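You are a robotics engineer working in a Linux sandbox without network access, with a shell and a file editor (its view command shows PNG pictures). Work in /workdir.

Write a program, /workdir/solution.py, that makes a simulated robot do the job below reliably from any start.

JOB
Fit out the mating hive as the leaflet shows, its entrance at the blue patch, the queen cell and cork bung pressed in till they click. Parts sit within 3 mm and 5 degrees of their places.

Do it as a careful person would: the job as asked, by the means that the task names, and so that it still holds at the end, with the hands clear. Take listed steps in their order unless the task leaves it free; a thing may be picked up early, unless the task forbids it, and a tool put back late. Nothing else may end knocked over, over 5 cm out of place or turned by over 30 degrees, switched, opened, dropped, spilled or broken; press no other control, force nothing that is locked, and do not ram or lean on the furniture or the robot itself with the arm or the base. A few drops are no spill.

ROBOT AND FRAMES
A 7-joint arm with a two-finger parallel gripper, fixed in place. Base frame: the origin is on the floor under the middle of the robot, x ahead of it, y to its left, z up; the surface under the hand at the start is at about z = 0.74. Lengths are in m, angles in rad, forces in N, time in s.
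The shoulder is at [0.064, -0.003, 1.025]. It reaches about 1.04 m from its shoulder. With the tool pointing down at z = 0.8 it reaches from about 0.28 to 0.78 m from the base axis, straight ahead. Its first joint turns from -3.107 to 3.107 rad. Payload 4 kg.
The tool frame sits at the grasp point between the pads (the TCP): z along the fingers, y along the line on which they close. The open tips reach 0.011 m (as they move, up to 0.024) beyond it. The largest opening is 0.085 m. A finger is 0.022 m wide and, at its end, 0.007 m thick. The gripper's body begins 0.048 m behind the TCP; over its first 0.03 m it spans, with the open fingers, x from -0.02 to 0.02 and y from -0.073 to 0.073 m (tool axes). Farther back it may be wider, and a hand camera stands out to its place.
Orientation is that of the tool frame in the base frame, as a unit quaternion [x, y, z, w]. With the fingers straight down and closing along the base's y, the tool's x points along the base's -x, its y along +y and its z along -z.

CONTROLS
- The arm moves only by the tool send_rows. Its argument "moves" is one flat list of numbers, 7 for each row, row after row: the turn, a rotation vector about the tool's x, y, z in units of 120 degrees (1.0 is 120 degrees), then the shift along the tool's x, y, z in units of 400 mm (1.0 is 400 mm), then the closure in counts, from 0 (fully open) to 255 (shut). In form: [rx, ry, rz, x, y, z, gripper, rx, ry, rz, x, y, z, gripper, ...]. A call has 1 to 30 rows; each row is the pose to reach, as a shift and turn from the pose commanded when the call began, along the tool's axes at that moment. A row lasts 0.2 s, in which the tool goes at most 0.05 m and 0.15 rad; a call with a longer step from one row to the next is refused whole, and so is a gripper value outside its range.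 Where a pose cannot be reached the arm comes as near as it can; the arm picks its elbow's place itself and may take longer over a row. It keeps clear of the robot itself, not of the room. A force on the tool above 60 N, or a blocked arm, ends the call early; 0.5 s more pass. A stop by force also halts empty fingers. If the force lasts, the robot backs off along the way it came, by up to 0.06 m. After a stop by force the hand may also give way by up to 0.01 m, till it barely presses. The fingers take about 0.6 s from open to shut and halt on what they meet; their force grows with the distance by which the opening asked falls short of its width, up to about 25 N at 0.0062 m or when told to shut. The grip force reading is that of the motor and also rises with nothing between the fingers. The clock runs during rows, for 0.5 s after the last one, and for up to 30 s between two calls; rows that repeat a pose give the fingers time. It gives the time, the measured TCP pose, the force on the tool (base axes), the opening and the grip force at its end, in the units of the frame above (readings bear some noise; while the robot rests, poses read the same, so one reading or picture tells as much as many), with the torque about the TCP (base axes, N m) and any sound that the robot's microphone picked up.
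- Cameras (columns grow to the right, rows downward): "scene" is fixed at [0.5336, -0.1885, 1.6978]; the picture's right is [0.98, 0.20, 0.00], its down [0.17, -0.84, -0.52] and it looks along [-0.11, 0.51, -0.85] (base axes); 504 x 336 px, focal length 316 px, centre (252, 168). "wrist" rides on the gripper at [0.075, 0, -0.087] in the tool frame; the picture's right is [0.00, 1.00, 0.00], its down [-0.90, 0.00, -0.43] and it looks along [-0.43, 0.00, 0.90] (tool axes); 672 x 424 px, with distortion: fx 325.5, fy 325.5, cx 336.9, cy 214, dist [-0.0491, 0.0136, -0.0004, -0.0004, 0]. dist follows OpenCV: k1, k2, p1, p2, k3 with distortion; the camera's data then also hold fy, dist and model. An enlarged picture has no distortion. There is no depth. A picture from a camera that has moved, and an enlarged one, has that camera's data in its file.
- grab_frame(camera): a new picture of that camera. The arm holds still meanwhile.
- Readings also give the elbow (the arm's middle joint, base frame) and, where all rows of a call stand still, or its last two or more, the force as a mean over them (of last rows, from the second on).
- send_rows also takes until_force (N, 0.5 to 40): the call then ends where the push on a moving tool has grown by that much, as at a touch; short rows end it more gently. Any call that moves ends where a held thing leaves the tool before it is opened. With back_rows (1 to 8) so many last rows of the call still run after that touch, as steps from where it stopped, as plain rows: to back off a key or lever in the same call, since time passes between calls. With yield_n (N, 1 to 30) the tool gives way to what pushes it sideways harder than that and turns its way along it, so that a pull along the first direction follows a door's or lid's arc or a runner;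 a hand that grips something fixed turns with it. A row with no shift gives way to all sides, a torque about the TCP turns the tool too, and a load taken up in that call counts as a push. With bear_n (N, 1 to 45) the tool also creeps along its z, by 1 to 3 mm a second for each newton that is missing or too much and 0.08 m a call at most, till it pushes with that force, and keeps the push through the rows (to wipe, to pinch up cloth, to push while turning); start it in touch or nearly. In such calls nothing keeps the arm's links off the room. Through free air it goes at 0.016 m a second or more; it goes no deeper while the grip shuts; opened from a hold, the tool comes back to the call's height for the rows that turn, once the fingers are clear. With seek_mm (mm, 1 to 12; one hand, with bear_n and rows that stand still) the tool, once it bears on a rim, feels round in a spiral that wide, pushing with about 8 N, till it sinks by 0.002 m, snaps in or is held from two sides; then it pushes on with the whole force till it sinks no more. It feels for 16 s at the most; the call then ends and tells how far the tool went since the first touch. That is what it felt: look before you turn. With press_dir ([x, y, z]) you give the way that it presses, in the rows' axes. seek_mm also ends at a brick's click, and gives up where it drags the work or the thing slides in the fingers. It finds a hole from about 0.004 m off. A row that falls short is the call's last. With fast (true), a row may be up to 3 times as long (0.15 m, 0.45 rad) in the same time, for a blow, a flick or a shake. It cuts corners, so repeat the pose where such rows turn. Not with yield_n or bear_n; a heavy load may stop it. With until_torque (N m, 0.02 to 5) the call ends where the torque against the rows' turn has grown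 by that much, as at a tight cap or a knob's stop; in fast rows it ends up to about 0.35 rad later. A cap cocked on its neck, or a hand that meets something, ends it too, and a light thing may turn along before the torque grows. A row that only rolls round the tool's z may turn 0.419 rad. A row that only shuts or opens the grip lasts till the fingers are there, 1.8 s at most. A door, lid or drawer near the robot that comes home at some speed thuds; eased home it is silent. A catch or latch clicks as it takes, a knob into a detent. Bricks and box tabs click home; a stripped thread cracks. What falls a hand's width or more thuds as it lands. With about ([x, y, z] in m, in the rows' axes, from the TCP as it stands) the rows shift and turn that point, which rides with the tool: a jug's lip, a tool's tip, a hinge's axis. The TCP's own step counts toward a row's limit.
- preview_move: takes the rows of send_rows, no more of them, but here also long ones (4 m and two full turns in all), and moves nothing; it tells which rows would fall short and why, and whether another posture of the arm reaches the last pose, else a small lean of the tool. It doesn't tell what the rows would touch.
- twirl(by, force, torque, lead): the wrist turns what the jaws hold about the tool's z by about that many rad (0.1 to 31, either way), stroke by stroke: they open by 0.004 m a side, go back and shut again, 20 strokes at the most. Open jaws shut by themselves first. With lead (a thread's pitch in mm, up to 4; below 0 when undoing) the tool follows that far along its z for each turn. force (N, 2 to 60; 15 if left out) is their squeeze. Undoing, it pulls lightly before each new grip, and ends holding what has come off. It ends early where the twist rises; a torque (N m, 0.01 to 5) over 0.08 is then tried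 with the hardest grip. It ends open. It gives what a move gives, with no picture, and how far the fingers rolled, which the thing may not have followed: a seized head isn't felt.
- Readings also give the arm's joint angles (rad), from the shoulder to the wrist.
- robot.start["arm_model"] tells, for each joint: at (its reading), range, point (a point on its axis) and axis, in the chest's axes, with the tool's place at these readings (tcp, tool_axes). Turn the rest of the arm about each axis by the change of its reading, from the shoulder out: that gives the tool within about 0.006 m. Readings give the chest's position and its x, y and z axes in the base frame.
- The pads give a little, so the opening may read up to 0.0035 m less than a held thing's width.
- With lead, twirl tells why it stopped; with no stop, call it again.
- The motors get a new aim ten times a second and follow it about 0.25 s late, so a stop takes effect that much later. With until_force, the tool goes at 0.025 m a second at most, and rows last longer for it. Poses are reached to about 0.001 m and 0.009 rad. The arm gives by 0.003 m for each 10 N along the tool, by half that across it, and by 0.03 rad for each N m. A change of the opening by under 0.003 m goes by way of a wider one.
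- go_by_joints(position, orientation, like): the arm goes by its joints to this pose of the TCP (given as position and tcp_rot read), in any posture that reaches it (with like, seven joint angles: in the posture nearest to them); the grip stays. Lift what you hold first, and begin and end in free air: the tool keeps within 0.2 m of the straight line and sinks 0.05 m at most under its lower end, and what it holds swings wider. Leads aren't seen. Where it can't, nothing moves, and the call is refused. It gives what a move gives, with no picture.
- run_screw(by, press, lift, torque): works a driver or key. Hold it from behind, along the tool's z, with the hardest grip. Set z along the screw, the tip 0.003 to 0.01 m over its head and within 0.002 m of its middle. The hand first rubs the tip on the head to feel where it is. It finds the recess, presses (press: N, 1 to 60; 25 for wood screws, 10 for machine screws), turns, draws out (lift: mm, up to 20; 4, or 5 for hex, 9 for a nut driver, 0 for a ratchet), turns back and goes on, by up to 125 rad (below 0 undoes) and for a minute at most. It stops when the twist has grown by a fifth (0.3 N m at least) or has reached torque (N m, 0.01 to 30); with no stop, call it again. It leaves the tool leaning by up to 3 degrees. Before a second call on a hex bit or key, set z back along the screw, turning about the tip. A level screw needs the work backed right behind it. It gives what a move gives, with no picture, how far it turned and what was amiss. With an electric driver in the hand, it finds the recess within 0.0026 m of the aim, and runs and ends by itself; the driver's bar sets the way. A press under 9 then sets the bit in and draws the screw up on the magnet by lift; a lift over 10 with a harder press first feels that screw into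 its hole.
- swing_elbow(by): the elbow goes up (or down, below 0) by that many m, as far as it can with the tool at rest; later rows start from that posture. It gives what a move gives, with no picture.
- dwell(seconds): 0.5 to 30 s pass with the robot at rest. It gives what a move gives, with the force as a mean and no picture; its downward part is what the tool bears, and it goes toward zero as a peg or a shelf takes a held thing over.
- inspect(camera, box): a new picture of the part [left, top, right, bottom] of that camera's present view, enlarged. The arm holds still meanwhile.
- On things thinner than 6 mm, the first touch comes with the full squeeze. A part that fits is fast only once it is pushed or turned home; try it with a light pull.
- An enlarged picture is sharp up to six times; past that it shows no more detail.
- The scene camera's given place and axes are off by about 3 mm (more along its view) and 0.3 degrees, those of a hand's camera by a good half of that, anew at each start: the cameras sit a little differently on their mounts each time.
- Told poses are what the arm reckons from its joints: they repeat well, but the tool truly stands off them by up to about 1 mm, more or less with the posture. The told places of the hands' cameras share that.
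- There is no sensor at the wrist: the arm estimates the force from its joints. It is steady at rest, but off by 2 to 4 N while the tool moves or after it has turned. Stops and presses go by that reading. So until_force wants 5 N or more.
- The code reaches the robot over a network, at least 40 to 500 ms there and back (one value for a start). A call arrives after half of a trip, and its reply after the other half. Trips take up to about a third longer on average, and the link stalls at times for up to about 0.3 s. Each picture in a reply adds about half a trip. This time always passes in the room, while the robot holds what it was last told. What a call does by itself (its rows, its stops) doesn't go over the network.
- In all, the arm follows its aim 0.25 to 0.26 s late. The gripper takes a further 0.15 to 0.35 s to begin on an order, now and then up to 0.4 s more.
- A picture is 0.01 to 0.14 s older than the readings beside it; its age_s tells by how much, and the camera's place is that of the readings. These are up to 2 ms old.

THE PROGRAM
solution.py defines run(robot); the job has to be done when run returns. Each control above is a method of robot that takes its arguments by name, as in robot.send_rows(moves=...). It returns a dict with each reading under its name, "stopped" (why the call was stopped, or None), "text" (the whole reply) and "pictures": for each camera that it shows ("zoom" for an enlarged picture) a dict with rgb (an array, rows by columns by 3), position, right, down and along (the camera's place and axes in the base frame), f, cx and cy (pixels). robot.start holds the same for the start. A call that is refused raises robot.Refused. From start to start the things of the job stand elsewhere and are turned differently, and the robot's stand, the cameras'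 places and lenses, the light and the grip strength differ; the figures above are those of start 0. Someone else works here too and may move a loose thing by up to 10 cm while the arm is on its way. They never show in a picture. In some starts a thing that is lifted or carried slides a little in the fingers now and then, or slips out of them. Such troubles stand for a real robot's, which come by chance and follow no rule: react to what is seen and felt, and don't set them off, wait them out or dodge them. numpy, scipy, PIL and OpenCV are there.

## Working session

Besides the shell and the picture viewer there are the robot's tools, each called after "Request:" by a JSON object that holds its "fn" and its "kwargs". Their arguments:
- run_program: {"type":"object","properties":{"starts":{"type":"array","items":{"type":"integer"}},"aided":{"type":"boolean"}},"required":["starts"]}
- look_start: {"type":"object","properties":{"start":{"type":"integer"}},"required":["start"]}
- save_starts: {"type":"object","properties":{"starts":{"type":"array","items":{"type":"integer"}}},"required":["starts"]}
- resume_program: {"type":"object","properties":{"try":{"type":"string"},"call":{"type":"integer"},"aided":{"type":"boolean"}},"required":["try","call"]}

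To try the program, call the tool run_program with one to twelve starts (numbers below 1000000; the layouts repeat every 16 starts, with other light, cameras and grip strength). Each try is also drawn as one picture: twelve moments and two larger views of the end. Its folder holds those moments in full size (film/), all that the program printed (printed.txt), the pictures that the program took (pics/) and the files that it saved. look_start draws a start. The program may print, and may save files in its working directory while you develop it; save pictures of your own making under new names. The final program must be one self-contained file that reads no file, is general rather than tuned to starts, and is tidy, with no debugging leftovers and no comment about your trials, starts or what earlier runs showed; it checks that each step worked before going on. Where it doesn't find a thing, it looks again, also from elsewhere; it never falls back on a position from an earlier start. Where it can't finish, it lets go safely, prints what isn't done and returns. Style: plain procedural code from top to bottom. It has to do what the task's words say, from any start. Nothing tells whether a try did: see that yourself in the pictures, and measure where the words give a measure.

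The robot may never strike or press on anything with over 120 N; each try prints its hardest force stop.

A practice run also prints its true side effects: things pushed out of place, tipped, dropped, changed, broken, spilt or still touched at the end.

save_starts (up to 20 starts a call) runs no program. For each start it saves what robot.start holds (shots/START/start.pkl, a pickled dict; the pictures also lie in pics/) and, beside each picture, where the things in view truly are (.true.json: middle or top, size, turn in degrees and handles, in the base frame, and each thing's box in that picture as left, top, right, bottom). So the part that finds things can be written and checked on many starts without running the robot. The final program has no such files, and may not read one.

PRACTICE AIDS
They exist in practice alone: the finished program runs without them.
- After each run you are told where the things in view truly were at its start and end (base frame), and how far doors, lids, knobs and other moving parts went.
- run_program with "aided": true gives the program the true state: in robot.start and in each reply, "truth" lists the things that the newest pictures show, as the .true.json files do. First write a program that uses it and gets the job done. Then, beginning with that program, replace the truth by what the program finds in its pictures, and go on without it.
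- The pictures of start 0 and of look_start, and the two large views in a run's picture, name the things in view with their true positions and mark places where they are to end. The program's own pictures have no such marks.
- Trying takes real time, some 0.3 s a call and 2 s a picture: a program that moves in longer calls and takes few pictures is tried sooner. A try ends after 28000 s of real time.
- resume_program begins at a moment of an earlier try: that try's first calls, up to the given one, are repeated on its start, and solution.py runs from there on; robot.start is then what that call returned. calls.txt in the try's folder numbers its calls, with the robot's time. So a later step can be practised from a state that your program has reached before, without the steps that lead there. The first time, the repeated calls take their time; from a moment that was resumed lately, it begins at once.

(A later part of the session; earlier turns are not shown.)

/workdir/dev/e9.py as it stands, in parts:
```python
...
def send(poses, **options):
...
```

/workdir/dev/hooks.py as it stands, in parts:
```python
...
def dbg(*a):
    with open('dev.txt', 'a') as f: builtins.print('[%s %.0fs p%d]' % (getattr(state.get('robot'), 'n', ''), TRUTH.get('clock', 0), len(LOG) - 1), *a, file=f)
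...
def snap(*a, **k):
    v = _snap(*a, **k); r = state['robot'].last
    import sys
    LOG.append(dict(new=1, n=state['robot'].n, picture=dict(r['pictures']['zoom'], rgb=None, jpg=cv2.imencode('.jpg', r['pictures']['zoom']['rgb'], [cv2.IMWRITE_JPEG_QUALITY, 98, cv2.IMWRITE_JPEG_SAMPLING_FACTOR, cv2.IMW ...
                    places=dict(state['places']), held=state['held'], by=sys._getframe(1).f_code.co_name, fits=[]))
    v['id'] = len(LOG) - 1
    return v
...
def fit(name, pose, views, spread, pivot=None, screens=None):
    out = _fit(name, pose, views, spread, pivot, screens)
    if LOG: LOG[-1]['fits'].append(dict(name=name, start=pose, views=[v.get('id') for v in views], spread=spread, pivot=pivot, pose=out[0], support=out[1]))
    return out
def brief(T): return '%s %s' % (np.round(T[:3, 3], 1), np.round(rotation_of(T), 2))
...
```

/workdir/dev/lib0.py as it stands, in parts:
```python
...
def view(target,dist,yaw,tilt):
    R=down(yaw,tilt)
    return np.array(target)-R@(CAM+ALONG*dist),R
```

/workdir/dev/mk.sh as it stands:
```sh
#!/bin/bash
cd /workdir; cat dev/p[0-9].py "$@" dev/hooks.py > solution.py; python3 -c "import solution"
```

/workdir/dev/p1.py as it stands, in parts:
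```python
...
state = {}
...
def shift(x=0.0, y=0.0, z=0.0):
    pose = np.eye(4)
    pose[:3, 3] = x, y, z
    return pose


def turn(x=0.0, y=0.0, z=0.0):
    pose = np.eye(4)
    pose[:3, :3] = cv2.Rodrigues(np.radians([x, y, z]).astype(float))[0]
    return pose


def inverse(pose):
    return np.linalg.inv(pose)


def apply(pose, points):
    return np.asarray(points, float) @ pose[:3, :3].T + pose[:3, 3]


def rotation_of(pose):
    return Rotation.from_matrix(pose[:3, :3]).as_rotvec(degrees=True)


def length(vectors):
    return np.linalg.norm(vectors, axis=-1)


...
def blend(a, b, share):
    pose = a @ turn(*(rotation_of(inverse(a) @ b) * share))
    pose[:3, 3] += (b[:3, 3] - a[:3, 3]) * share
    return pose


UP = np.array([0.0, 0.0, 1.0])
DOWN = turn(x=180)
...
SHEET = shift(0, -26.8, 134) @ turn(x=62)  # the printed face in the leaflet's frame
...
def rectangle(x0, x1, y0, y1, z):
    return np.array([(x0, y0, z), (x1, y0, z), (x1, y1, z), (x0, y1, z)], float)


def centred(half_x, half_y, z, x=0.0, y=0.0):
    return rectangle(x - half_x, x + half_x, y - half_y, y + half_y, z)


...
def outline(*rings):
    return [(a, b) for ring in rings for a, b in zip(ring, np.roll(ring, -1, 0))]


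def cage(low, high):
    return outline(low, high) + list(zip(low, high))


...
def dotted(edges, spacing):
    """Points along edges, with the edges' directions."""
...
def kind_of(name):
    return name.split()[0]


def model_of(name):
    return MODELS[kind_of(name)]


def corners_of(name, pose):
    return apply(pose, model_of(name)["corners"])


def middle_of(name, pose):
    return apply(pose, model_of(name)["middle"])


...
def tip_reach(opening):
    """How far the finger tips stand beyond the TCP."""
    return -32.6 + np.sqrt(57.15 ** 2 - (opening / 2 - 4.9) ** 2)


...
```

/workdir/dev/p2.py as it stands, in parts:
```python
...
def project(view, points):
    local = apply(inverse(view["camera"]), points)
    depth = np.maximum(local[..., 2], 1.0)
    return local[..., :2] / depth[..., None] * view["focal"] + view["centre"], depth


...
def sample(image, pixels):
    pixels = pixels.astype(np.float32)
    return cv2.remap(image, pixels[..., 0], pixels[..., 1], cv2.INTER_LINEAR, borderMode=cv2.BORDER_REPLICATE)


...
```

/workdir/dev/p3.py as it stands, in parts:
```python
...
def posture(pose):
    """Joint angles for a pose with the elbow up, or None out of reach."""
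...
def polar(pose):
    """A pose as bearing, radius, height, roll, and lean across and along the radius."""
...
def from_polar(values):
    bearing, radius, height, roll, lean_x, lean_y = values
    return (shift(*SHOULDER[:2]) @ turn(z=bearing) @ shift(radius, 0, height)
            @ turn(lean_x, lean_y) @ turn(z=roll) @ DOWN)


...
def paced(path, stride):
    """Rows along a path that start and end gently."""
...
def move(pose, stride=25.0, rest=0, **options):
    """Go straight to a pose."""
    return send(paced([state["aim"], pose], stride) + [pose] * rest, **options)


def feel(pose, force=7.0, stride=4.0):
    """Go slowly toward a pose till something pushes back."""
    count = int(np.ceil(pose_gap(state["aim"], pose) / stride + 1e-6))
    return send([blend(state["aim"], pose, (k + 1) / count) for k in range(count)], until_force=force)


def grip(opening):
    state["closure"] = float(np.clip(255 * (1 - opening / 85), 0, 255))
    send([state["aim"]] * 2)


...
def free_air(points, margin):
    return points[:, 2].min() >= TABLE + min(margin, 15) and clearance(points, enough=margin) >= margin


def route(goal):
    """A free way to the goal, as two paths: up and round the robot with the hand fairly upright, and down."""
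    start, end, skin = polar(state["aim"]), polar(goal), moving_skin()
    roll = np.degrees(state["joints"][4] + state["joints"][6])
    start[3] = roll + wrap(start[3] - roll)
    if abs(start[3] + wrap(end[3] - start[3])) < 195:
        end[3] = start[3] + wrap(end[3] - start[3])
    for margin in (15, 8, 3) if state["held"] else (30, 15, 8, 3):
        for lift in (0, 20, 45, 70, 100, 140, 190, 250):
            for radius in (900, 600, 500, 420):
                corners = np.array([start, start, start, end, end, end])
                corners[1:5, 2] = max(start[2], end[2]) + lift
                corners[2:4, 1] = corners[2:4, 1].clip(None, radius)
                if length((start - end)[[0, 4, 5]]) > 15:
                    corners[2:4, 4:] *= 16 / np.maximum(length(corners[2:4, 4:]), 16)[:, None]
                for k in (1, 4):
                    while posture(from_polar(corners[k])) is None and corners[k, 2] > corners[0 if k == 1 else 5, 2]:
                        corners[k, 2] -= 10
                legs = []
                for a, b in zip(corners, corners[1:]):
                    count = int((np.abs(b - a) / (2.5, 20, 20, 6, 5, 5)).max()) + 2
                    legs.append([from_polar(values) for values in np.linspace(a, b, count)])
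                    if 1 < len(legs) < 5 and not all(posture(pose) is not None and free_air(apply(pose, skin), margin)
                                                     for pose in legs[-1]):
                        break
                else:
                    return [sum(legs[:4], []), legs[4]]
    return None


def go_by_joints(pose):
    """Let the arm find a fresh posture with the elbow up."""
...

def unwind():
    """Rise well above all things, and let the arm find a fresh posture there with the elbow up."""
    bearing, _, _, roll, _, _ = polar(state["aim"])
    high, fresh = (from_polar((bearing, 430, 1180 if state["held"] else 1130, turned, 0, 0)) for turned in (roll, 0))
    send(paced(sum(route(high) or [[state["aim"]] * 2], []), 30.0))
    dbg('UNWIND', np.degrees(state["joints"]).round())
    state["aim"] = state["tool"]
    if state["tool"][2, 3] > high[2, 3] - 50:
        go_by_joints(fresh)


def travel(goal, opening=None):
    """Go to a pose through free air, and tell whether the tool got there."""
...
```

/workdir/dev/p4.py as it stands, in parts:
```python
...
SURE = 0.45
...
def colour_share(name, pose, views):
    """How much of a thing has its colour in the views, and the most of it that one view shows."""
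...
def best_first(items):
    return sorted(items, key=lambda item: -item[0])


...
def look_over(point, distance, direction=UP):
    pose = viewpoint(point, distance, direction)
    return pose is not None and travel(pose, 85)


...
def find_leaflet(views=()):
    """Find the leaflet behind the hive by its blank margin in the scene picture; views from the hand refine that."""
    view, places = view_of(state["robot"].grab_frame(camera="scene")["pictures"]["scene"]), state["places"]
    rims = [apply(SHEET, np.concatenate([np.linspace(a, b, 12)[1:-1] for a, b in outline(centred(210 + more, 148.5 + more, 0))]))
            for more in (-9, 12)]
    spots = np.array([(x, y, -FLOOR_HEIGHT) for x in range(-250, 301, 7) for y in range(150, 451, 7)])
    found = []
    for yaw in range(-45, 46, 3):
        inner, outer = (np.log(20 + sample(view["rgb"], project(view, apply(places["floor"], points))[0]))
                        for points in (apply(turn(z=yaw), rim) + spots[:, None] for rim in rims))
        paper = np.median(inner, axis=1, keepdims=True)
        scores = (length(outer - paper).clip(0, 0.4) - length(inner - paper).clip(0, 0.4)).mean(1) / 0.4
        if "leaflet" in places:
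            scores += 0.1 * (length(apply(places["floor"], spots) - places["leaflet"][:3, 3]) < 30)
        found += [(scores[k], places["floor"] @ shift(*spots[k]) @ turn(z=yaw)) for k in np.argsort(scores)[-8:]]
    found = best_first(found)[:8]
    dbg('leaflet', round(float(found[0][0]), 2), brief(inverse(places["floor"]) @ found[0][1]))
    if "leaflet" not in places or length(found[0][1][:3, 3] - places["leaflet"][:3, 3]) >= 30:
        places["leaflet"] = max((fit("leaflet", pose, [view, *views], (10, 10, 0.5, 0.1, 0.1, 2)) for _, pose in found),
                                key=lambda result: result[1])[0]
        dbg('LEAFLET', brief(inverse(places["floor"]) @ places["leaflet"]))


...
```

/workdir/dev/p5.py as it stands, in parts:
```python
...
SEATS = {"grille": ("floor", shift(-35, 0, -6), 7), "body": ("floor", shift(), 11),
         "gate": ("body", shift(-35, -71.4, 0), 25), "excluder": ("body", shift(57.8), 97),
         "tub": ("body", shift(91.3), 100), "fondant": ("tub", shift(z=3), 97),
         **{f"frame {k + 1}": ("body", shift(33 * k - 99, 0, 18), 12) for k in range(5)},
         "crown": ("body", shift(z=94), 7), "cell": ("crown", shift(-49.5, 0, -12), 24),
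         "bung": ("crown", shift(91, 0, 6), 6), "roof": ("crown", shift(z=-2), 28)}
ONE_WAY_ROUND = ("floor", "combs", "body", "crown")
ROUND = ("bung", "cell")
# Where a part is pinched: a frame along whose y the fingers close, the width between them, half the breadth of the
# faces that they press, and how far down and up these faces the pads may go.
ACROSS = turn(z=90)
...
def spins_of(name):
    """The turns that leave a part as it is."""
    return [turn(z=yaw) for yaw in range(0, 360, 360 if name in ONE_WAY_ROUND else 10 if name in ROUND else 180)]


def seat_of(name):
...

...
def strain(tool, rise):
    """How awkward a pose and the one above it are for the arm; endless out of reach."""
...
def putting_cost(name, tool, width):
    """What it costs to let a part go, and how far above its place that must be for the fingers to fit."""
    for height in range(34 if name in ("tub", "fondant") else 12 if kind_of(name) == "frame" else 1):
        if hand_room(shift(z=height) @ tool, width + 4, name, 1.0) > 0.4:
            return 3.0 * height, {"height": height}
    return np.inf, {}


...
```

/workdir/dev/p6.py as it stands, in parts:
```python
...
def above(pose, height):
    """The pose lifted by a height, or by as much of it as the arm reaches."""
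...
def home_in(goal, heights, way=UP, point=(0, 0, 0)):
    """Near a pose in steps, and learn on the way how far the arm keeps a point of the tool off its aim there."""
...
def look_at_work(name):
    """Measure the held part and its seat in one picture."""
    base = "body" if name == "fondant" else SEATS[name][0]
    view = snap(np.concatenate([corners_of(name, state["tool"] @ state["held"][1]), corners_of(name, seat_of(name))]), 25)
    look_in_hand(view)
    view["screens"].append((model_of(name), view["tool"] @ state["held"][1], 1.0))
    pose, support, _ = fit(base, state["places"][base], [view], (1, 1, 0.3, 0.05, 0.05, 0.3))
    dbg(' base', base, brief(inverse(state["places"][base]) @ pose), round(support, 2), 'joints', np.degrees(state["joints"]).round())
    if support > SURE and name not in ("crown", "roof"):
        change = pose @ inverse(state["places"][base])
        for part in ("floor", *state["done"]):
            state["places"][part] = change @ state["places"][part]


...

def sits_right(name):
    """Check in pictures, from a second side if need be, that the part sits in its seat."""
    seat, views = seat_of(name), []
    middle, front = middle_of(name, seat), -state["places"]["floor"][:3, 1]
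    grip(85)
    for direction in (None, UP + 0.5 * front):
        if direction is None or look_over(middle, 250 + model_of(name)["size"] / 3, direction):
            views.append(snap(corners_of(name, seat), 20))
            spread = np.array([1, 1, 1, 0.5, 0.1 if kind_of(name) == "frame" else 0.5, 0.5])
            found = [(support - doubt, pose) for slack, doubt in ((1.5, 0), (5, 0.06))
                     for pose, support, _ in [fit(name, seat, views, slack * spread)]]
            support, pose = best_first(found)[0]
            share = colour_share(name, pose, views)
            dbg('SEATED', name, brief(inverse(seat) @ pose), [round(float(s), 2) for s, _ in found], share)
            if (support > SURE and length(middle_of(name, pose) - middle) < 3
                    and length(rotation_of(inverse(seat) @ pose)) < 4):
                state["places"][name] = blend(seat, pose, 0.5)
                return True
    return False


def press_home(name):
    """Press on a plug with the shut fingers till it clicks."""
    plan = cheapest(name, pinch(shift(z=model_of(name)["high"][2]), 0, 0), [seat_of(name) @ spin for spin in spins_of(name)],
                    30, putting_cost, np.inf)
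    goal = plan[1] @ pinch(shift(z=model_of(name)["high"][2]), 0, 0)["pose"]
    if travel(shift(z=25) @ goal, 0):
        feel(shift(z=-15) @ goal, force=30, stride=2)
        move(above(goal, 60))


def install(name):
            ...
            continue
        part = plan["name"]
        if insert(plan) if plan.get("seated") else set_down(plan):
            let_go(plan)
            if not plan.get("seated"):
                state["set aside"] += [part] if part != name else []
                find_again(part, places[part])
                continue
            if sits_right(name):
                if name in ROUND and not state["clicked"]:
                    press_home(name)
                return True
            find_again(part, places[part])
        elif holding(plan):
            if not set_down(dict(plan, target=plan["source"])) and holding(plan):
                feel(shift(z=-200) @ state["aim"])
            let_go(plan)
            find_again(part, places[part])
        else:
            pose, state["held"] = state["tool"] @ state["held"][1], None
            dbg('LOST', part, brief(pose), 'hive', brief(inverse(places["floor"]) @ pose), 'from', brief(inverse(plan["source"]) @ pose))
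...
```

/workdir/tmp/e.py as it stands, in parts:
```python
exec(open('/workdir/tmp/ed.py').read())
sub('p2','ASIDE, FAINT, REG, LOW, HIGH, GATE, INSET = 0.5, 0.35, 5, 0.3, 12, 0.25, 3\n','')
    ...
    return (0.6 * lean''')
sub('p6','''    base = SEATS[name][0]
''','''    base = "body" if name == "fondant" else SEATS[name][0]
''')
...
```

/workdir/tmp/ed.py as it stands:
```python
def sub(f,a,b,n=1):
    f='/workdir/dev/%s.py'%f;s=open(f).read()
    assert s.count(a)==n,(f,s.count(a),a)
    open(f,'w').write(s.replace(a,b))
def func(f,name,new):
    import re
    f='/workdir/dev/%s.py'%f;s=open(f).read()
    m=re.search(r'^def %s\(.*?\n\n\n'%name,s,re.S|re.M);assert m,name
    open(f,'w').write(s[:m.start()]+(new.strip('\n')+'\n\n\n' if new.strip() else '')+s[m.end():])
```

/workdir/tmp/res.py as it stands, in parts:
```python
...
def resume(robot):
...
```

```bash
cd /workdir
python3 - <<'E'
exec(open('/workdir/tmp/ed.py').read())
func('p3','unwind','''
def unwind():
    """Rise well above all things, and let the arm find a fresh posture there with the elbow up."""
    bearing, _, _, roll, _, _ = polar(state["aim"])
    height = 1180 if state["held"] else 1130
    send(paced(sum(route(from_polar((bearing, 430, height, roll, 0, 0))) or [[state["aim"]] * 2], []), 30.0))
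    dbg('UNWIND', np.degrees(state["joints"]).round())
    state["aim"] = state["tool"]
    for radius, rise, lean in ((430, 0, 0), (480, 25, -10), (520, 50, -30), (540, 70, -45), (400, 10, 0)):
        if state["tool"][2, 3] < height - 50 or go_by_joints(from_polar((bearing, radius, height + rise, 0, 0, lean))):
            break
''')
sub('p3','''    for margin in (15, 8, 3) if state["held"] else (30, 15, 8, 3):
        for lift in (0, 20, 45, 70, 100, 140, 190, 250):
            for radius in (900, 600, 500, 420):
                corners = np.array([start, start, start, end, end, end])
                corners[1:5, 2] = max(start[2], end[2]) + lift
                corners[2:4, 1] = corners[2:4, 1].clip(None, radius)
                if length((start - end)[[0, 4, 5]]) > 15:
                    corners[2:4, 4:] *= 16 / np.maximum(length(corners[2:4, 4:]), 16)[:, None]
                for k in (1, 4):
                    while posture(from_polar(corners[k])) is None and corners[k, 2] > corners[0 if k == 1 else 5, 2]:
                        corners[k, 2] -= 10
                legs = []
                for a, b in zip(corners, corners[1:]):
                    count = int((np.abs(b - a) / (2.5, 20, 20, 6, 5, 5)).max()) + 2
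                    legs.append([from_polar(values) for values in np.linspace(a, b, count)])
                    if 1 < len(legs) < 5 and not all(posture(pose) is not None and free_air(apply(pose, skin), margin)
                                                     for pose in legs[-1]):
                        break
                else:
                    return [sum(legs[:4], []), legs[4]]
''','''    detours = sorted((lift + cost, lift, radius) for lift in (0, 20, 45, 70, 100, 140, 190, 250)
                     for radius, cost in ((900, 0), (600, 10), (500, 75), (420, 150)))
    for margin in (15, 8, 3) if state["held"] else (30, 15, 8, 3):
        for _, lift, radius in detours:
            corners = np.array([start, start, start, end, end, end])
            corners[1:5, 2] = max(start[2], end[2]) + lift
            corners[2:4, 1] = corners[2:4, 1].clip(None, radius)
            if length((start - end)[[0, 4, 5]]) > 15:
                corners[2:4, 4:] *= 16 / np.maximum(length(corners[2:4, 4:]), 16)[:, None]
            for k in (1, 4):
                while posture(from_polar(corners[k])) is None and corners[k, 2] > corners[0 if k == 1 else 5, 2]:
                    corners[k, 2] -= 10
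            legs = []
            for a, b in zip(corners, corners[1:]):
                count = int((np.abs(b - a) / (2.5, 20, 20, 6, 5, 5)).max()) + 2
                legs.append([from_polar(values) for values in np.linspace(a, b, count)])
                if 1 < len(legs) < 5 and not all(posture(pose) is not None and free_air(apply(pose, skin), margin)
                                                 for pose in legs[-1]):
                    break
            else:
                return [sum(legs[:4], []), legs[4]]
''')
sub('p5','"fondant": ("tub", shift(z=3), 97)','"fondant": ("body", shift(91.3, 0, 3), 97)')
sub('p6','''    base = "body" if name == "fondant" else SEATS[name][0]
''','''    base = SEATS[name][0]
''')
func('p6','sits_right','''
def fondant_in_tub(view):
    """The fondant's pose in the tub, with a score; there only its top shows, brighter than all round it."""
    rims = [dotted(outline(centred(15.2 + more, 42.2 + more, 80)) + outline(centred(14, 42.2 + more, 80))[::2], 4.2)[0]
            for more in (-0.7, 0.7)]
    poses = [seat_of("fondant") @ shift(x, y) @ turn(z=yaw)
             for x in np.arange(-7.2, 7.3, 0.4) for y in np.arange(-8, 8.1, 0.4) for yaw in np.arange(-6.4, 6.5, 0.8)]
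    inner, outer = (np.log(10 + sample(view["rgb"], project(view, np.array([apply(pose, rim) for pose in poses]))[0]).mean(2))
                    for rim in rims)
    scores = np.tanh((inner - outer) / 0.25).mean(1)
    return scores.max() - 0.15, poses[scores.argmax()]


def seen_in_seat(name):
    """The pose in which pictures show a part in or near its seat, from a second side if need be; or None."""
    seat, views = seat_of(name), []
    middle, front = middle_of(name, seat), -state["places"]["floor"][:3, 1]
    spread = np.array([1, 1, 1, 0.5, 0.1 if kind_of(name) == "frame" else 0.5, 0.5])
    grip(85)
    near = length(apply(inverse(state["tool"]), middle) - (0, 0, 110)) < 110
    for direction in (None if near else UP, UP + 0.5 * front):
        if direction is None or look_over(middle, 230 + model_of(name)["size"] / 3, direction):
            views.append(snap(corners_of(name, seat), 20))
            if name == "fondant":
                score, pose = fondant_in_tub(views[-1])
            else:
                score, pose = best_first((support - doubt, pose) for slack, doubt in ((1.5, 0), (5, 0.06))
                                         for pose, support, _ in [fit(name, seat, views, slack * spread)])[0]
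            dbg('SEATED', name, brief(inverse(seat) @ pose), [round(float(score), 2)], colour_share(name, pose, views))
            if score > SURE and (off_seat(name, pose) < 3 or name in LOOSE and abs(pose[2, 3] - seat[2, 3]) < 3):
                return pose
    return None


def off_seat(name, pose):
    """How far a part is from its seat; 5 degrees count as 3.5 mm."""
    seat = seat_of(name)
    return max(length(middle_of(name, pose) - middle_of(name, seat)),
               0.7 * min(length(rotation_of(inverse(seat @ spin) @ pose)) for spin in spins_of(name)))


def tips_over(name, pose, height, opening):
    """Bring the finger tips over a part's middle.  Gives the tool's pose with the tips at a height on it, or None."""
    tool = min((pose @ spin @ shift(z=height + tip_reach(opening)) @ DOWN for spin in spins_of(name)),
               key=lambda tool: strain(tool, 30))
    return tool if travel(shift(z=30) @ tool, opening) and not home_in(tool, (24, 20)) else None


def centre_tub():
    """Spread the fingers in the tub, and sweep them to where its long walls belong."""
    seat = seat_of("tub")
    tool = tips_over("tub", seat, 85, 76)
    if tool is not None and not feel(shift(*state["lag"]) @ tool):
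        for opening in (76, 85):
            grip(opening)
            for x in (-11, 10.5, 0):
                feel(shift(*(state["lag"] + x * seat[:3, 0])) @ tool, force=12, stride=3)
    move(above(state["aim"], 80))


def bear_on(name, pose, force):
    """Press on a part's top with the shut fingers, and draw it along to the middle of its seat."""
    tool = tips_over(name, pose, model_of(name)["high"][2], 0)
    if tool is not None and (feel(shift(z=3) @ tool) or feel(shift(z=-8) @ tool, force=6, stride=1)):
        way = (seat_of(name) - pose)[:2, 3] * (name in LOOSE)
        send([shift(*(share * way)) @ state["aim"] for share in np.linspace(-1, 1.1, 14).clip(0)], bear_n=force)
        state["aim"] = state["tool"]
    move(above(state["aim"], 80))


def settle(name):
    """Tell whether a part sits in its seat.  Loose fits are eased to its middle, and plugs pressed till they click."""
    for attempt in range(5):
        tub = seen_in_seat("tub") if name == "fondant" else None
        pose = seen_in_seat(name)
        if pose is None:
            return False
        state["places"][name], tub = blend(seat_of(name), pose, 0.5), pose if name == "tub" else tub
        if attempt < 4 and tub is not None and off_seat("tub", tub) > 1.4 + 0.3 * attempt:
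            centre_tub()
        elif attempt < 4 and name == "fondant" and off_seat(name, pose) > 1.4 + 0.2 * attempt:
            bear_on(name, pose, 20)
        elif attempt < 2 and name in ROUND and not state["clicked"]:
            bear_on(name, pose, 20 + 15 * attempt)
        else:
            return off_seat(name, pose) < 3 or name in LOOSE
''')
func('p6','press_home','')
sub('p6','''            if sits_right(name):
                if name in ROUND and not state["clicked"]:
                    press_home(name)
                return True
''','''            if settle(name):
                return True
''')
sub('p5','''ROUND = ("bung", "cell")
''','''ROUND = ("bung", "cell")
LOOSE = ("tub", "fondant")
''')
sub('p5','''34 if name in ("tub", "fondant") else''','''34 if name in LOOSE else''')
sub('p6','''    rims = [dotted(outline(centred(15.2 + more, 42.2 + more, 80)) + outline(centred(14, 42.2 + more, 80))[::2], 4.2)[0]
            for more in (-0.7, 0.7)]
''','''    rims = [rim_of(15.2 + more, 42.2 + more, 80) for more in (-0.7, 0.7)]
''')
sub('p4','''    rims = [apply(SHEET, np.concatenate([np.linspace(a, b, 12)[1:-1] for a, b in outline(centred(210 + more, 148.5 + more, 0))]))
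            for more in (-9, 12)]
''','''    rims = [apply(SHEET, rim_of(210 + more, 148.5 + more, 0)) for more in (-9, 12)]
''')
sub('p1','''def cage(low, high):''','''def rim_of(half_x, half_y, z):
    """Ten points on each side of a rectangle."""
    return np.concatenate([np.linspace(a, b, 12)[1:-1] for a, b in outline(centred(half_x, half_y, z))])


def cage(low, high):''')
sub('hooks',"places=dict(state['places']),","places=dict(state['places']), done=list(state['done']),")
E
dev/mk.sh; cat tmp/plan.py
```

```text
exec(open('/workdir/dev/off.py').read())
LAY=pickle.load(open('tmp/lay.pkl','rb'))
for k in map(int,sys.argv[1].split(',')):
    state.update(places=dict(LAY[k]),failures=[],done=[]);state['set aside']=[];t0=time.time();out='%2d'%k
    state["table"] = ConvexHull(np.concatenate([corners_of(name, pose)[:, :2] for name, pose in state["places"].items() if name != "robot"])).equations
    for n in SEATS:
        for it in range(4):
            p=plan_for(n)
            if p is None: out+=' | %s NONE'%n;state['places'][n]=seat_of(n);break
            a,b=p['source']@p['pose'],p['target']@p['pose']
            if p['cost']-3*p['height']>25 or not p.get('seated'): out+=' | %s%s c%.0f h%d o%d lean %.0f/%.0f roll %.0f/%.0f'%(p['name'],'' if p.get('seated') else '*',p['cost'],p['height'],p['opening']-p['width'],angle_between(a[:3,2],-UP),angle_between(b[:3,2],-UP),polar(a)[3],polar(b)[3])
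            state['set aside']+=[p['name']]*(p['name']!=n);state['places'][p['name']]=p['target'] if not p.get('seated') else seat_of(n)
            if p.get('seated'): state['done'].append(n);break
    print(out,'%.0fs'%(time.time()-t0),flush=True)
```

```bash
cd /workdir && python3 - <<'E'
exec(open('/workdir/tmp/ed.py').read())
sub('p6','''    for attempt in range(5):
        tub =''','''    state["places"][name] = seat_of(name)
    for attempt in range(5):
        tub =''')
E
dev/mk.sh; export OMP_NUM_THREADS=1 OPENBLAS_NUM_THREADS=1; nohup python3 tmp/plan.py 0,1,2,3,4,5,6,7,8,9,10,11,12,13,14,15 > tmp/plan_before.txt 2>&1 &
```

```text
(no output)
```

Request:
{"fn": "run_program", "kwargs": {"starts": [84,85,86,87,88,89,90,91,92,93,94,95], "aided": true}}

```text
start 84: the program ran to its end; ended at 692 s after 453 calls; force stops 0; side effects: none; picture: runs/023_start84/film.png
truly, at the start (base frame, m): hive body middle [0.332, 0.832, 0.79], turned -27.0 degrees; floor grille middle [0.232, 0.414, 0.748], turned -55.0 degrees; feeder tub middle [0.435, 0.191, 0.786], turned -49.0 degrees; comb frame middle [0.615, 0.311, 0.788], turned -45.0 degrees; fondant block middle [0.381, 0.243, 0.78], turned -47.0 degrees; comb frame middle [0.644, 0.283, 0.788], turned -45.0 degrees; comb frame middle [0.672, 0.254, 0.788], turned -45.0 degrees; comb frame middle [0.7, 0.226, 0.788], turned -45.0 degrees; entrance gate middle [0.304, 0.297, 0.771], turned -45.0 degrees; comb frame middle [0.728, 0.198, 0.788], turned -45.0 degrees; crown board middle [0.593, 0.066, 0.753], turned -45.0 degrees; hive roof middle [0.111, 0.606, 0.769], turned -48.0 degrees; queen excluder middle [0.762, 0.164, 0.796], turned -45.0 degrees; queen cell middle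 [0.33, 0.416, 0.759], turned -45.0 degrees; cork bung middle [0.374, 0.338, 0.75], turned -4.0 degrees
truly, at the end (base frame, m): hive body middle [0.473, 0.446, 0.82], turned -45.0 degrees; floor grille middle [0.453, 0.474, 0.772], turned -45.0 degrees; feeder tub middle [0.542, 0.384, 0.816], turned -45.0 degrees; comb frame middle [0.406, 0.52, 0.828], turned -45.0 degrees; fondant block middle [0.542, 0.384, 0.814], turned -44.0 degrees; comb frame middle [0.429, 0.497, 0.828], turned -45.0 degrees; comb frame middle [0.454, 0.473, 0.828], turned -45.0 degrees; comb frame middle [0.477, 0.45, 0.828], turned -45.0 degrees; entrance gate middle [0.402, 0.424, 0.796], turned -45.0 degrees; comb frame middle [0.728, 0.198, 0.788], turned -45.0 degrees; crown board middle [0.593, 0.066, 0.753], turned -45.0 degrees; hive roof middle [0.111, 0.606, 0.769], turned -48.0 degrees; queen excluder middle [0.516, 0.408, 0.818], turned -45.0 degrees; queen cell middle [0.33, 0.416, 0.759], turned -45.0 degrees; cork bung middle [0.374, 0.338, 0.75], turned -4.0 degrees; leaflet middle [0.669, 0.565, 0.873], turned -51.0 degrees
Not fitted: frame 4, frame 5, crown, cell, bung, roof

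start 85: the program ran to its end; ended at 655 s after 384 calls; force stops 0; side effects: none; picture: runs/023_start85/film.png
truly, at the start (base frame, m): hive body middle [0.604, 0.423, 0.79], turned 9.0 degrees; floor grille middle [0.282, 0.144, 0.748], turned -95.0 degrees; feeder tub middle [0.335, -0.135, 0.786], turned -99.0 degrees; comb frame middle [0.505, -0.165, 0.788], turned -90.0 degrees; fondant block middle [0.339, -0.032, 0.78], turned -76.0 degrees; comb frame middle [0.505, -0.205, 0.788], turned -90.0 degrees; comb frame middle [0.505, -0.245, 0.788], turned -90.0 degrees; comb frame middle [0.505, -0.285, 0.788], turned -90.0 degrees; entrance gate middle [0.275, 0.045, 0.771], turned -90.0 degrees; comb frame middle [0.505, -0.325, 0.788], turned -90.0 degrees; crown board middle [0.332, -0.335, 0.753], turned -81.0 degrees; hive roof middle [0.321, 0.369, 0.769], turned 83.0 degrees; queen excluder middle [0.505, -0.372, 0.796], turned -90.0 degrees; queen cell middle [0.36, 0.145, 0.762], turned 0.0 degrees; cork bung middle [0.358, 0.047, 0.75], turned -69.0 degrees; leaflet middle [0.759, 0.052, 0.873], turned -98.0 degrees
truly, at the end (base frame, m): hive body middle [0.499, 0.031, 0.82], turned -90.0 degrees; floor grille middle [0.506, 0.066, 0.772], turned -90.0 degrees; feeder tub middle [0.504, -0.061, 0.816], turned -90.0 degrees; comb frame middle [0.503, 0.131, 0.828], turned -90.0 degrees; fondant block middle [0.503, -0.061, 0.814], turned -90.0 degrees; comb frame middle [0.504, 0.098, 0.828], turned -90.0 degrees; comb frame middle [0.505, 0.064, 0.828], turned -90.0 degrees; comb frame middle [0.505, -0.285, 0.788], turned -90.0 degrees; entrance gate middle [0.433, 0.066, 0.796], turned 90.0 degrees;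 comb frame middle [0.505, -0.325, 0.788], turned -90.0 degrees; crown board middle [0.332, -0.335, 0.753], turned -81.0 degrees; hive roof middle [0.321, 0.369, 0.769], turned 83.0 degrees; queen excluder middle [0.505, -0.027, 0.818], turned -90.0 degrees; queen cell middle [0.36, 0.145, 0.762], turned 0.0 degrees; cork bung middle [0.358, 0.047, 0.75], turned -69.0 degrees; leaflet middle [0.759, 0.052, 0.873], turned -98.0 degrees
Not fitted: frame 3, frame 4, frame 5, crown, cell, bung, roof

start 86: the program ran to its end; ended at 470 s after 299 calls; force stops 0; side effects: none; picture: runs/023_start86/film.png
truly, at the start (base frame, m): hive body middle [0.218, 0.747, 0.79], turned -42.0 degrees; floor grille middle [0.156, 0.445, 0.748], turned 49.0 degrees; feeder tub middle [0.368, 0.283, 0.786], turned -45.0 degrees; comb frame middle [0.545, 0.382, 0.788], turned -45.0 degrees; fondant block middle [0.334, 0.345, 0.78], turned -53.0 degrees; comb frame middle [0.573, 0.353, 0.788], turned -45.0 degrees; comb frame middle [0.601, 0.325, 0.788], turned -45.0 degrees; comb frame middle [0.629, 0.297, 0.788], turned -45.0 degrees; entrance gate middle [0.233, 0.368, 0.771], turned -45.0 degrees; comb frame middle [0.658, 0.269, 0.788], turned -45.0 degrees; crown board middle [0.52, 0.165, 0.753], turned -51.0 degrees; hive roof middle [0.044, 0.652, 0.769], turned -47.0 degrees; queen excluder middle [0.691, 0.235, 0.796], turned -45.0 degrees; queen cell middle [0.223, 0.498, 0.762], turned 45.0 degrees; cork bung middle [0.317, 0.425, 0.75], turned -33.0 degrees
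truly, at the end (base frame, m): hive body middle [0.377, 0.534, 0.827], turned -35.0 degrees; floor grille middle [0.381, 0.544, 0.772], turned 135.0 degrees; feeder tub middle [0.368, 0.283, 0.786], turned -45.0 degrees; comb frame middle [0.545, 0.382, 0.788], turned -45.0 degrees; fondant block middle [0.334, 0.345, 0.78], turned -53.0 degrees; comb frame middle [0.573, 0.353, 0.788], turned -45.0 degrees; comb frame middle [0.601, 0.325, 0.788], turned -45.0 degrees; comb frame middle [0.629, 0.297, 0.788], turned -45.0 degrees; entrance gate middle [0.233, 0.368, 0.771], turned -45.0 degrees; comb frame middle [0.658, 0.269, 0.788], turned -45.0 degrees; crown board middle [0.52, 0.165, 0.753], turned -51.0 degrees; hive roof middle [0.044, 0.652, 0.769], turned -47.0 degrees; queen excluder middle [0.691, 0.235, 0.796], turned -45.0 degrees; queen cell middle [0.223, 0.498, 0.762], turned 45.0 degrees; cork bung middle [0.317, 0.425, 0.75], turned -33.0 degrees; leaflet middle [0.555, 0.701, 0.873], turned -43.0 degrees
Not fitted: body, gate, excluder, tub, fondant, frame 1, frame 2, frame 3, frame 4, frame 5, crown, cell, bung, roof

start 87: the program ran to its end; ended at 861 s after 468 calls; force stops 0; side effects: none; picture: runs/023_start87/film.png
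truly, at the start (base frame, m): hive body middle [0.24, 0.836, 0.79], turned -116.0 degrees; floor grille middle [0.169, 0.387, 0.748], turned -29.0 degrees; feeder tub middle [0.359, 0.21, 0.786], turned -54.0 degrees; comb frame middle [0.545, 0.311, 0.788], turned -45.0 degrees; fondant block middle [0.309, 0.269, 0.78], turned -46.0 degrees; comb frame middle [0.573, 0.283, 0.788], turned -45.0 degrees; comb frame middle [0.601, 0.254, 0.788], turned -45.0 degrees; comb frame middle [0.629, 0.226, 0.788], turned -45.0 degrees; entrance gate middle [0.233, 0.297, 0.771], turned -45.0 degrees; comb frame middle [0.658, 0.198, 0.788], turned -45.0 degrees; crown board middle [0.527, 0.091, 0.753], turned -44.0 degrees; hive roof middle [0.046, 0.62, 0.769], turned -49.0 degrees; queen excluder middle [0.691, 0.164, 0.796], turned -45.0 degrees; queen cell middle [0.209, 0.462, 0.759], turned -158.0 degrees; cork bung middle [0.304, 0.34, 0.75], turned 46.0 degrees; leaflet middle [0.62, 0.643, 0.873], turned -33.0 degrees
truly, at the end (base frame, m): hive body middle [0.402, 0.446, 0.82], turned -45.0 degrees; floor grille middle [0.382, 0.474, 0.772], turned -45.0 degrees; feeder tub middle [0.471, 0.385, 0.816], turned -45.0 degrees; comb frame middle [0.336, 0.52, 0.828], turned -45.0 degrees; fondant block middle [0.471, 0.384, 0.814], turned -45.0 degrees; comb frame middle [0.358, 0.496, 0.828], turned -45.0 degrees; comb frame middle [0.382, 0.472, 0.828], turned -45.0 degrees; comb frame middle [0.406, 0.451, 0.828], turned -45.0 degrees; entrance gate middle [0.331, 0.424, 0.796], turned -45.0 degrees; comb frame middle [0.429, 0.427, 0.828], turned -45.0 degrees; crown board middle [0.527, 0.091, 0.753], turned -44.0 degrees; hive roof middle [0.046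, 0.62, 0.769], turned -49.0 degrees; queen excluder middle [0.446, 0.409, 0.818], turned -45.0 degrees; queen cell middle [0.209, 0.462, 0.759], turned -158.0 degrees; cork bung middle [0.304, 0.34, 0.75], turned 46.0 degrees; leaflet middle [0.62, 0.643, 0.873], turned -33.0 degrees
Not fitted: frame 5, crown, cell, bung, roof

start 88: the program ran to its end; ended at 1056 s after 614 calls; force stops 0; side effects: none; picture: runs/023_start88/film.png
truly, at the start (base frame, m): hive body middle [0.594, 0.338, 0.79], turned 87.0 degrees; floor grille middle [0.332, 0.094, 0.748], turned -88.0 degrees; feeder tub middle [0.379, -0.195, 0.786], turned -101.0 degrees; comb frame middle [0.555, -0.215, 0.788], turned -90.0 degrees; fondant block middle [0.393, -0.089, 0.78], turned -91.0 degrees; comb frame middle [0.555, -0.255, 0.788], turned -90.0 degrees; comb frame middle [0.555, -0.295, 0.788], turned -90.0 degrees; comb frame middle [0.555, -0.335, 0.788], turned -90.0 degrees; entrance gate middle [0.325, -0.005, 0.771], turned -90.0 degrees; comb frame middle [0.555, -0.375, 0.788], turned -90.0 degrees; crown board middle [0.382, -0.388, 0.753], turned -93.0 degrees; hive roof middle [0.376, 0.313, 0.769], turned -92.0 degrees; queen excluder middle [0.555, -0.422, 0.796], turned -90.0 degrees; queen cell middle [0.481, 0.191, 0.759], turned -173.0 degrees; cork bung middle [0.421, -0.015, 0.75], turned 41.0 degrees
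truly, at the end (base frame, m): hive body middle [0.55, -0.019, 0.82], turned -90.0 degrees; entrance gate middle [0.484, 0.015, 0.796], turned 90.0 degrees; hive roof middle [0.555, -0.018, 0.891], turned 90.0 degrees; leaflet middle [0.836, -0.021, 0.873], turned -85.0 degrees
The hive is fitted out.

start 89: the program ran to its end; ended at 585 s after 348 calls; force stops 0; side effects: none; picture: runs/023_start89/film.png
truly, at the start (base frame, m): hive body middle [0.299, 0.761, 0.79], turned -60.0 degrees; floor grille middle [0.28, 0.339, 0.748], turned -45.0 degrees; feeder tub middle [0.482, 0.188, 0.786], turned -51.0 degrees; comb frame middle [0.651, 0.276, 0.788], turned -45.0 degrees; fondant block middle [0.419, 0.229, 0.78], turned -37.0 degrees; comb frame middle [0.679, 0.247, 0.788], turned -45.0 degrees; comb frame middle [0.707, 0.219, 0.788], turned -45.0 degrees; comb frame middle [0.735, 0.191, 0.788], turned -45.0 degrees; entrance gate middle [0.339, 0.262, 0.771], turned -45.0 degrees; comb frame middle [0.764, 0.162, 0.788], turned -45.0 degrees; crown board middle [0.616, 0.055, 0.753], turned -50.0 degrees; hive roof middle [0.096, 0.665, 0.769], turned -44.0 degrees; queen excluder middle [0.797, 0.129, 0.796], turned -45.0 degrees; queen cell middle [0.267, 0.534, 0.759], turned -103.0 degrees; cork bung middle [0.346, 0.518, 0.75], turned -115.0 degrees
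truly, at the end (base frame, m): hive body middle [0.509, 0.411, 0.82], turned -45.0 degrees; floor grille middle [0.487, 0.438, 0.772], turned -45.0 degrees; feeder tub middle [0.578, 0.349, 0.816], turned -45.0 degrees; comb frame middle [0.441, 0.485, 0.828], turned -45.0 degrees; fondant block middle [0.578, 0.349, 0.814], turned -46.0 degrees; comb frame middle [0.466, 0.461, 0.828], turned -45.0 degrees; comb frame middle [0.707, 0.219, 0.788], turned -45.0 degrees; comb frame middle [0.735, 0.191, 0.788], turned -45.0 degrees; entrance gate middle [0.438, 0.389, 0.796], turned -45.0 degrees; comb frame middle [0.764, 0.162, 0.788], turned -45.0 degrees; crown board middle [0.616, 0.055, 0.753], turned -50.0 degrees; hive roof middle [0.096, 0.665, 0.769], turned -44.0 degrees; queen excluder middle [0.553, 0.374, 0.818], turned -45.0 degrees; queen cell middle [0.267, 0.534, 0.759], turned -103.0 degrees; cork bung middle [0.346, 0.518, 0.75], turned -115.0 degrees; leaflet middle [0.722, 0.491, 0.873], turned -49.0 degrees
Not fitted: frame 2, frame 3, frame 4, frame 5, crown, cell, bung, roof

start 90: the program ran to its end; ended at 914 s after 590 calls; force stops 0; side effects: none; picture: runs/023_start90/film.png
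truly, at the start (base frame, m): hive body middle [0.596, 0.391, 0.79], turned 86.0 degrees; floor grille middle [0.343, 0.141, 0.748], turned -101.0 degrees; feeder tub middle [0.354, -0.195, 0.786], turned -117.0 degrees; comb frame middle [0.555, -0.215, 0.788], turned -90.0 degrees; fondant block middle [0.387, -0.072, 0.78], turned -136.0 degrees; comb frame middle [0.555, -0.255, 0.788], turned -90.0 degrees; comb frame middle [0.555, -0.295, 0.788], turned -90.0 degrees; comb frame middle [0.555, -0.335, 0.788], turned -90.0 degrees; entrance gate middle [0.325, -0.005, 0.771], turned -90.0 degrees; comb frame middle [0.555, -0.375, 0.788], turned -90.0 degrees; crown board middle [0.374, -0.446, 0.753], turned -97.0 degrees; hive roof middle [0.379, 0.372, 0.769], turned 89.0 degrees; queen excluder middle [0.555, -0.422, 0.796], turned -90.0 degrees; queen cell middle [0.45, 0.133, 0.759], turned -10.0 degrees; cork bung middle [0.405, 0.023, 0.75], turned 4.0 degrees
truly, at the end (base frame, m): hive body middle [0.55, -0.019, 0.82], turned -90.0 degrees; entrance gate middle [0.483, 0.016, 0.796], turned 90.0 degrees; hive roof middle [0.555, -0.02, 0.891], turned -90.0 degrees; leaflet middle [0.843, 0.029, 0.873], turned -81.0 degrees
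The hive is fitted out.

start 91: the program ran to its end; ended at 918 s after 587 calls; force stops 0; side effects: none; picture: runs/023_start91/film.png
truly, at the start (base frame, m): hive body middle [0.193, 0.729, 0.79], turned -49.0 degrees; floor grille middle [0.15, 0.386, 0.748], turned -41.0 degrees; feeder tub middle [0.638, 0.379, 0.786], turned -137.0 degrees; comb frame middle [0.545, 0.311, 0.788], turned -45.0 degrees; fondant block middle [0.346, 0.224, 0.78], turned -46.0 degrees; comb frame middle [0.573, 0.283, 0.788], turned -45.0 degrees; comb frame middle [0.601, 0.254, 0.788], turned -45.0 degrees; comb frame middle [0.629, 0.226, 0.788], turned -45.0 degrees; entrance gate middle [0.233, 0.297, 0.771], turned -45.0 degrees; comb frame middle [0.658, 0.198, 0.788], turned -45.0 degrees; crown board middle [0.523, 0.083, 0.753], turned -41.0 degrees; hive roof middle [0.039, 0.602, 0.769], turned -53.0 degrees; queen excluder middle [0.691, 0.164, 0.796], turned -45.0 degrees; queen cell middle [0.223, 0.428, 0.762], turned 45.0 degrees; cork bung middle [0.316, 0.313, 0.75], turned 133.0 degrees
truly, at the end (base frame, m): hive body middle [0.404, 0.446, 0.82], turned -45.0 degrees; entrance gate middle [0.332, 0.423, 0.796], turned -45.0 degrees; hive roof middle [0.408, 0.449, 0.891], turned -45.0 degrees; leaflet middle [0.615, 0.641, 0.873], turned -53.0 degrees
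The hive is fitted out.

start 92: the program ran to its end; ended at 371 s after 215 calls; force stops 0; side effects: none; picture: runs/023_start92/film.png
truly, at the start (base frame, m): hive body middle [0.214, 0.802, 0.79], turned -122.0 degrees; floor grille middle [0.129, 0.407, 0.748], turned -52.0 degrees; feeder tub middle [0.361, 0.251, 0.786], turned -58.0 degrees; comb frame middle [0.509, 0.346, 0.788], turned -45.0 degrees; fondant block middle [0.29, 0.32, 0.78], turned 160.0 degrees; comb frame middle [0.537, 0.318, 0.788], turned -45.0 degrees; comb frame middle [0.566, 0.29, 0.788], turned -45.0 degrees; comb frame middle [0.594, 0.262, 0.788], turned -45.0 degrees; entrance gate middle [0.198, 0.332, 0.771], turned -45.0 degrees; comb frame middle [0.622, 0.233, 0.788], turned -45.0 degrees; crown board middle [0.515, 0.112, 0.753], turned -40.0 degrees; hive roof middle [0.028, 0.627, 0.769], turned -49.0 degrees; queen excluder middle [0.656, 0.2, 0.796], turned -45.0 degrees; queen cell middle [0.187, 0.463, 0.762], turned 45.0 degrees; cork bung middle [0.269, 0.398, 0.75], turned 52.0 degrees
truly, at the end (base frame, m): hive body middle [0.368, 0.481, 0.82], turned -45.0 degrees; floor grille middle [0.345, 0.509, 0.772], turned -45.0 degrees; feeder tub middle [0.361, 0.251, 0.786], turned -58.0 degrees; comb frame middle [0.509, 0.346, 0.788], turned -45.0 degrees; fondant block middle [0.29, 0.32, 0.78], turned 160.0 degrees; comb frame middle [0.537, 0.318, 0.788], turned -45.0 degrees; comb frame middle [0.566, 0.29, 0.788], turned -45.0 degrees; comb frame middle [0.594, 0.262, 0.788], turned -45.0 degrees; entrance gate middle [0.296, 0.459, 0.796], turned -45.0 degrees; comb frame middle [0.622, 0.233, 0.788], turned -45.0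 degrees; crown board middle [0.515, 0.112, 0.753], turned -40.0 degrees; hive roof middle [0.028, 0.627, 0.769], turned -49.0 degrees; queen excluder middle [0.656, 0.2, 0.796], turned -45.0 degrees; queen cell middle [0.187, 0.463, 0.762], turned 45.0 degrees; cork bung middle [0.269, 0.398, 0.75], turned 52.0 degrees
Not fitted: excluder, tub, fondant, frame 1, frame 2, frame 3, frame 4, frame 5, crown, cell, bung, roof

start 93: the program ran to its end; ended at 674 s after 365 calls; force stops 0; side effects: none; picture: runs/023_start93/film.png
truly, at the start (base frame, m): hive body middle [0.293, 0.667, 0.79], turned -61.0 degrees; floor grille middle [0.277, 0.323, 0.748], turned -46.0 degrees; feeder tub middle [0.478, 0.183, 0.786], turned -49.0 degrees; comb frame middle [0.651, 0.276, 0.788], turned -45.0 degrees; fondant block middle [0.416, 0.229, 0.78], turned 145.0 degrees; comb frame middle [0.679, 0.247, 0.788], turned -45.0 degrees; comb frame middle [0.707, 0.219, 0.788], turned -45.0 degrees; comb frame middle [0.735, 0.191, 0.788], turned -45.0 degrees; entrance gate middle [0.339, 0.262, 0.771], turned -45.0 degrees; comb frame middle [0.764, 0.162, 0.788], turned -45.0 degrees; crown board middle [0.616, 0.052, 0.753], turned -42.0 degrees; hive roof middle [0.152, 0.52, 0.769], turned -45.0 degrees; queen excluder middle [0.797, 0.129, 0.796], turned -45.0 degrees; queen cell middle [0.329, 0.392, 0.762], turned 45.0 degrees; cork bung middle [0.391, 0.3, 0.75], turned -128.0 degrees
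truly, at the end (base frame, m): hive body middle [0.51, 0.41, 0.82], turned -45.0 degrees; floor grille middle [0.487, 0.439, 0.772], turned -45.0 degrees; feeder tub middle [0.478, 0.183, 0.786], turned -49.0 degrees; comb frame middle [0.651, 0.276, 0.788], turned -45.0 degrees; fondant block middle [0.416, 0.229, 0.78], turned 145.0 degrees; comb frame middle [0.679, 0.247, 0.788], turned -45.0 degrees; comb frame middle [0.707, 0.219, 0.788], turned -45.0 degrees; comb frame middle [0.735, 0.191, 0.788], turned -45.0 degrees; entrance gate middle [0.438, 0.388, 0.796], turned -45.0 degrees; comb frame middle [0.764, 0.162, 0.788], turned -45.0 degrees; crown board middle [0.616, 0.052, 0.753], turned -42.0 degrees; hive roof middle [0.152, 0.52, 0.769], turned -45.0 degrees; queen excluder middle [0.797, 0.129, 0.796], turned -45.0 degrees; queen cell middle [0.329, 0.392, 0.762], turned 45.0 degrees; cork bung middle [0.391, 0.3, 0.75], turned -128.0 degrees
Not fitted: gate, excluder, tub, fondant, frame 1, frame 2, frame 3, frame 4, frame 5, crown, cell, bung, roof

start 94: the program ran to its end; ended at 829 s after 544 calls; force stops 0; side effects: none; picture: runs/023_start94/film.png
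truly, at the start (base frame, m): hive body middle [0.593, 0.346, 0.79], turned -93.0 degrees; floor grille middle [0.343, 0.144, 0.748], turned -93.0 degrees; feeder tub middle [0.371, -0.128, 0.786], turned -83.0 degrees; comb frame middle [0.555, -0.165, 0.788], turned -90.0 degrees; fondant block middle [0.348, -0.016, 0.78], turned -87.0 degrees; comb frame middle [0.555, -0.205, 0.788], turned -90.0 degrees; comb frame middle [0.555, -0.245, 0.788], turned -90.0 degrees; comb frame middle [0.555, -0.285, 0.788], turned -90.0 degrees; entrance gate middle [0.325, 0.045, 0.771], turned -90.0 degrees; comb frame middle [0.555, -0.325, 0.788], turned -90.0 degrees; crown board middle [0.384, -0.358, 0.753], turned -89.0 degrees; hive roof middle [0.39, 0.36, 0.769], turned -93.0 degrees; queen excluder middle [0.555, -0.372, 0.796], turned -90.0 degrees; queen cell middle [0.41, 0.145, 0.762], turned 0.0 degrees; cork bung middle [0.42, 0.082, 0.75], turned 19.0 degrees; leaflet middle [0.837, -0.043, 0.873], turned -77.0 degrees
truly, at the end (base frame, m): hive body middle [0.551, 0.031, 0.82], turned -90.0 degrees; floor grille middle [0.555, 0.066, 0.772], turned -90.0 degrees; feeder tub middle [0.556, -0.061, 0.816], turned -90.0 degrees; comb frame middle [0.556, 0.13, 0.828], turned -90.0 degrees; fondant block middle [0.556, -0.062, 0.814], turned -88.0 degrees; comb frame middle [0.555, -0.205, 0.788], turned -90.0 degrees; comb frame middle [0.555, -0.245, 0.788], turned -90.0 degrees; comb frame middle [0.555, -0.285, 0.788], turned -90.0 degrees; comb frame middle [0.555, -0.325, 0.788], turned -90.0 degrees; crown board middle [0.384, -0.358, 0.753], turned -89.0 degrees; hive roof middle [0.39, 0.36, 0.769], turned -93.0 degrees; queen excluder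 middle [0.556, -0.027, 0.818], turned -90.0 degrees; queen cell middle [0.41, 0.145, 0.762], turned 0.0 degrees; cork bung middle [0.42, 0.082, 0.75], turned 19.0 degrees; leaflet middle [0.837, -0.043, 0.873], turned -77.0 degrees
Not fitted: frame 2, frame 3, frame 4, frame 5, crown, cell, bung, roof

start 95: the program ran to its end; ended at 1142 s after 747 calls; force stops 0; side effects: none; picture: runs/023_start95/film.png
truly, at the start (base frame, m): hive body middle [0.17, 0.718, 0.79], turned -59.0 degrees; floor grille middle [0.174, 0.375, 0.748], turned -45.0 degrees; feeder tub middle [0.426, 0.127, 0.786], turned 133.0 degrees; comb frame middle [0.544, 0.311, 0.788], turned -45.0 degrees; fondant block middle [0.358, 0.248, 0.78], turned -87.0 degrees; comb frame middle [0.573, 0.283, 0.788], turned -45.0 degrees; comb frame middle [0.601, 0.255, 0.788], turned -45.0 degrees; comb frame middle [0.629, 0.226, 0.788], turned -45.0 degrees; entrance gate middle [0.233, 0.297, 0.771], turned -45.0 degrees; comb frame middle [0.658, 0.198, 0.788], turned -45.0 degrees; crown board middle [0.61, -0.018, 0.753], turned 141.0 degrees; hive roof middle [0.048, 0.547, 0.769], turned -45.0 degrees; queen excluder middle [0.691, 0.165, 0.796], turned -45.0 degrees; queen cell middle [0.205, 0.466, 0.752], turned -133.0 degrees; cork bung middle [0.298, 0.347, 0.75], turned 12.0 degrees
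truly, at the end (base frame, m): hive body middle [0.403, 0.447, 0.82], turned -45.0 degrees; entrance gate middle [0.331, 0.425, 0.796], turned -45.0 degrees; crown board middle [0.407, 0.45, 0.877], turned -45.0 degrees; hive roof middle [0.048, 0.547, 0.769], turned -45.0 degrees; queen cell middle [0.574, 0.284, 0.767], turned 8.0 degrees; cork bung middle [0.298, 0.347, 0.75], turned 12.0 degrees; leaflet middle [0.685, 0.545, 0.873], turned -65.0 degrees
Not fitted: cell, bung, roof
```

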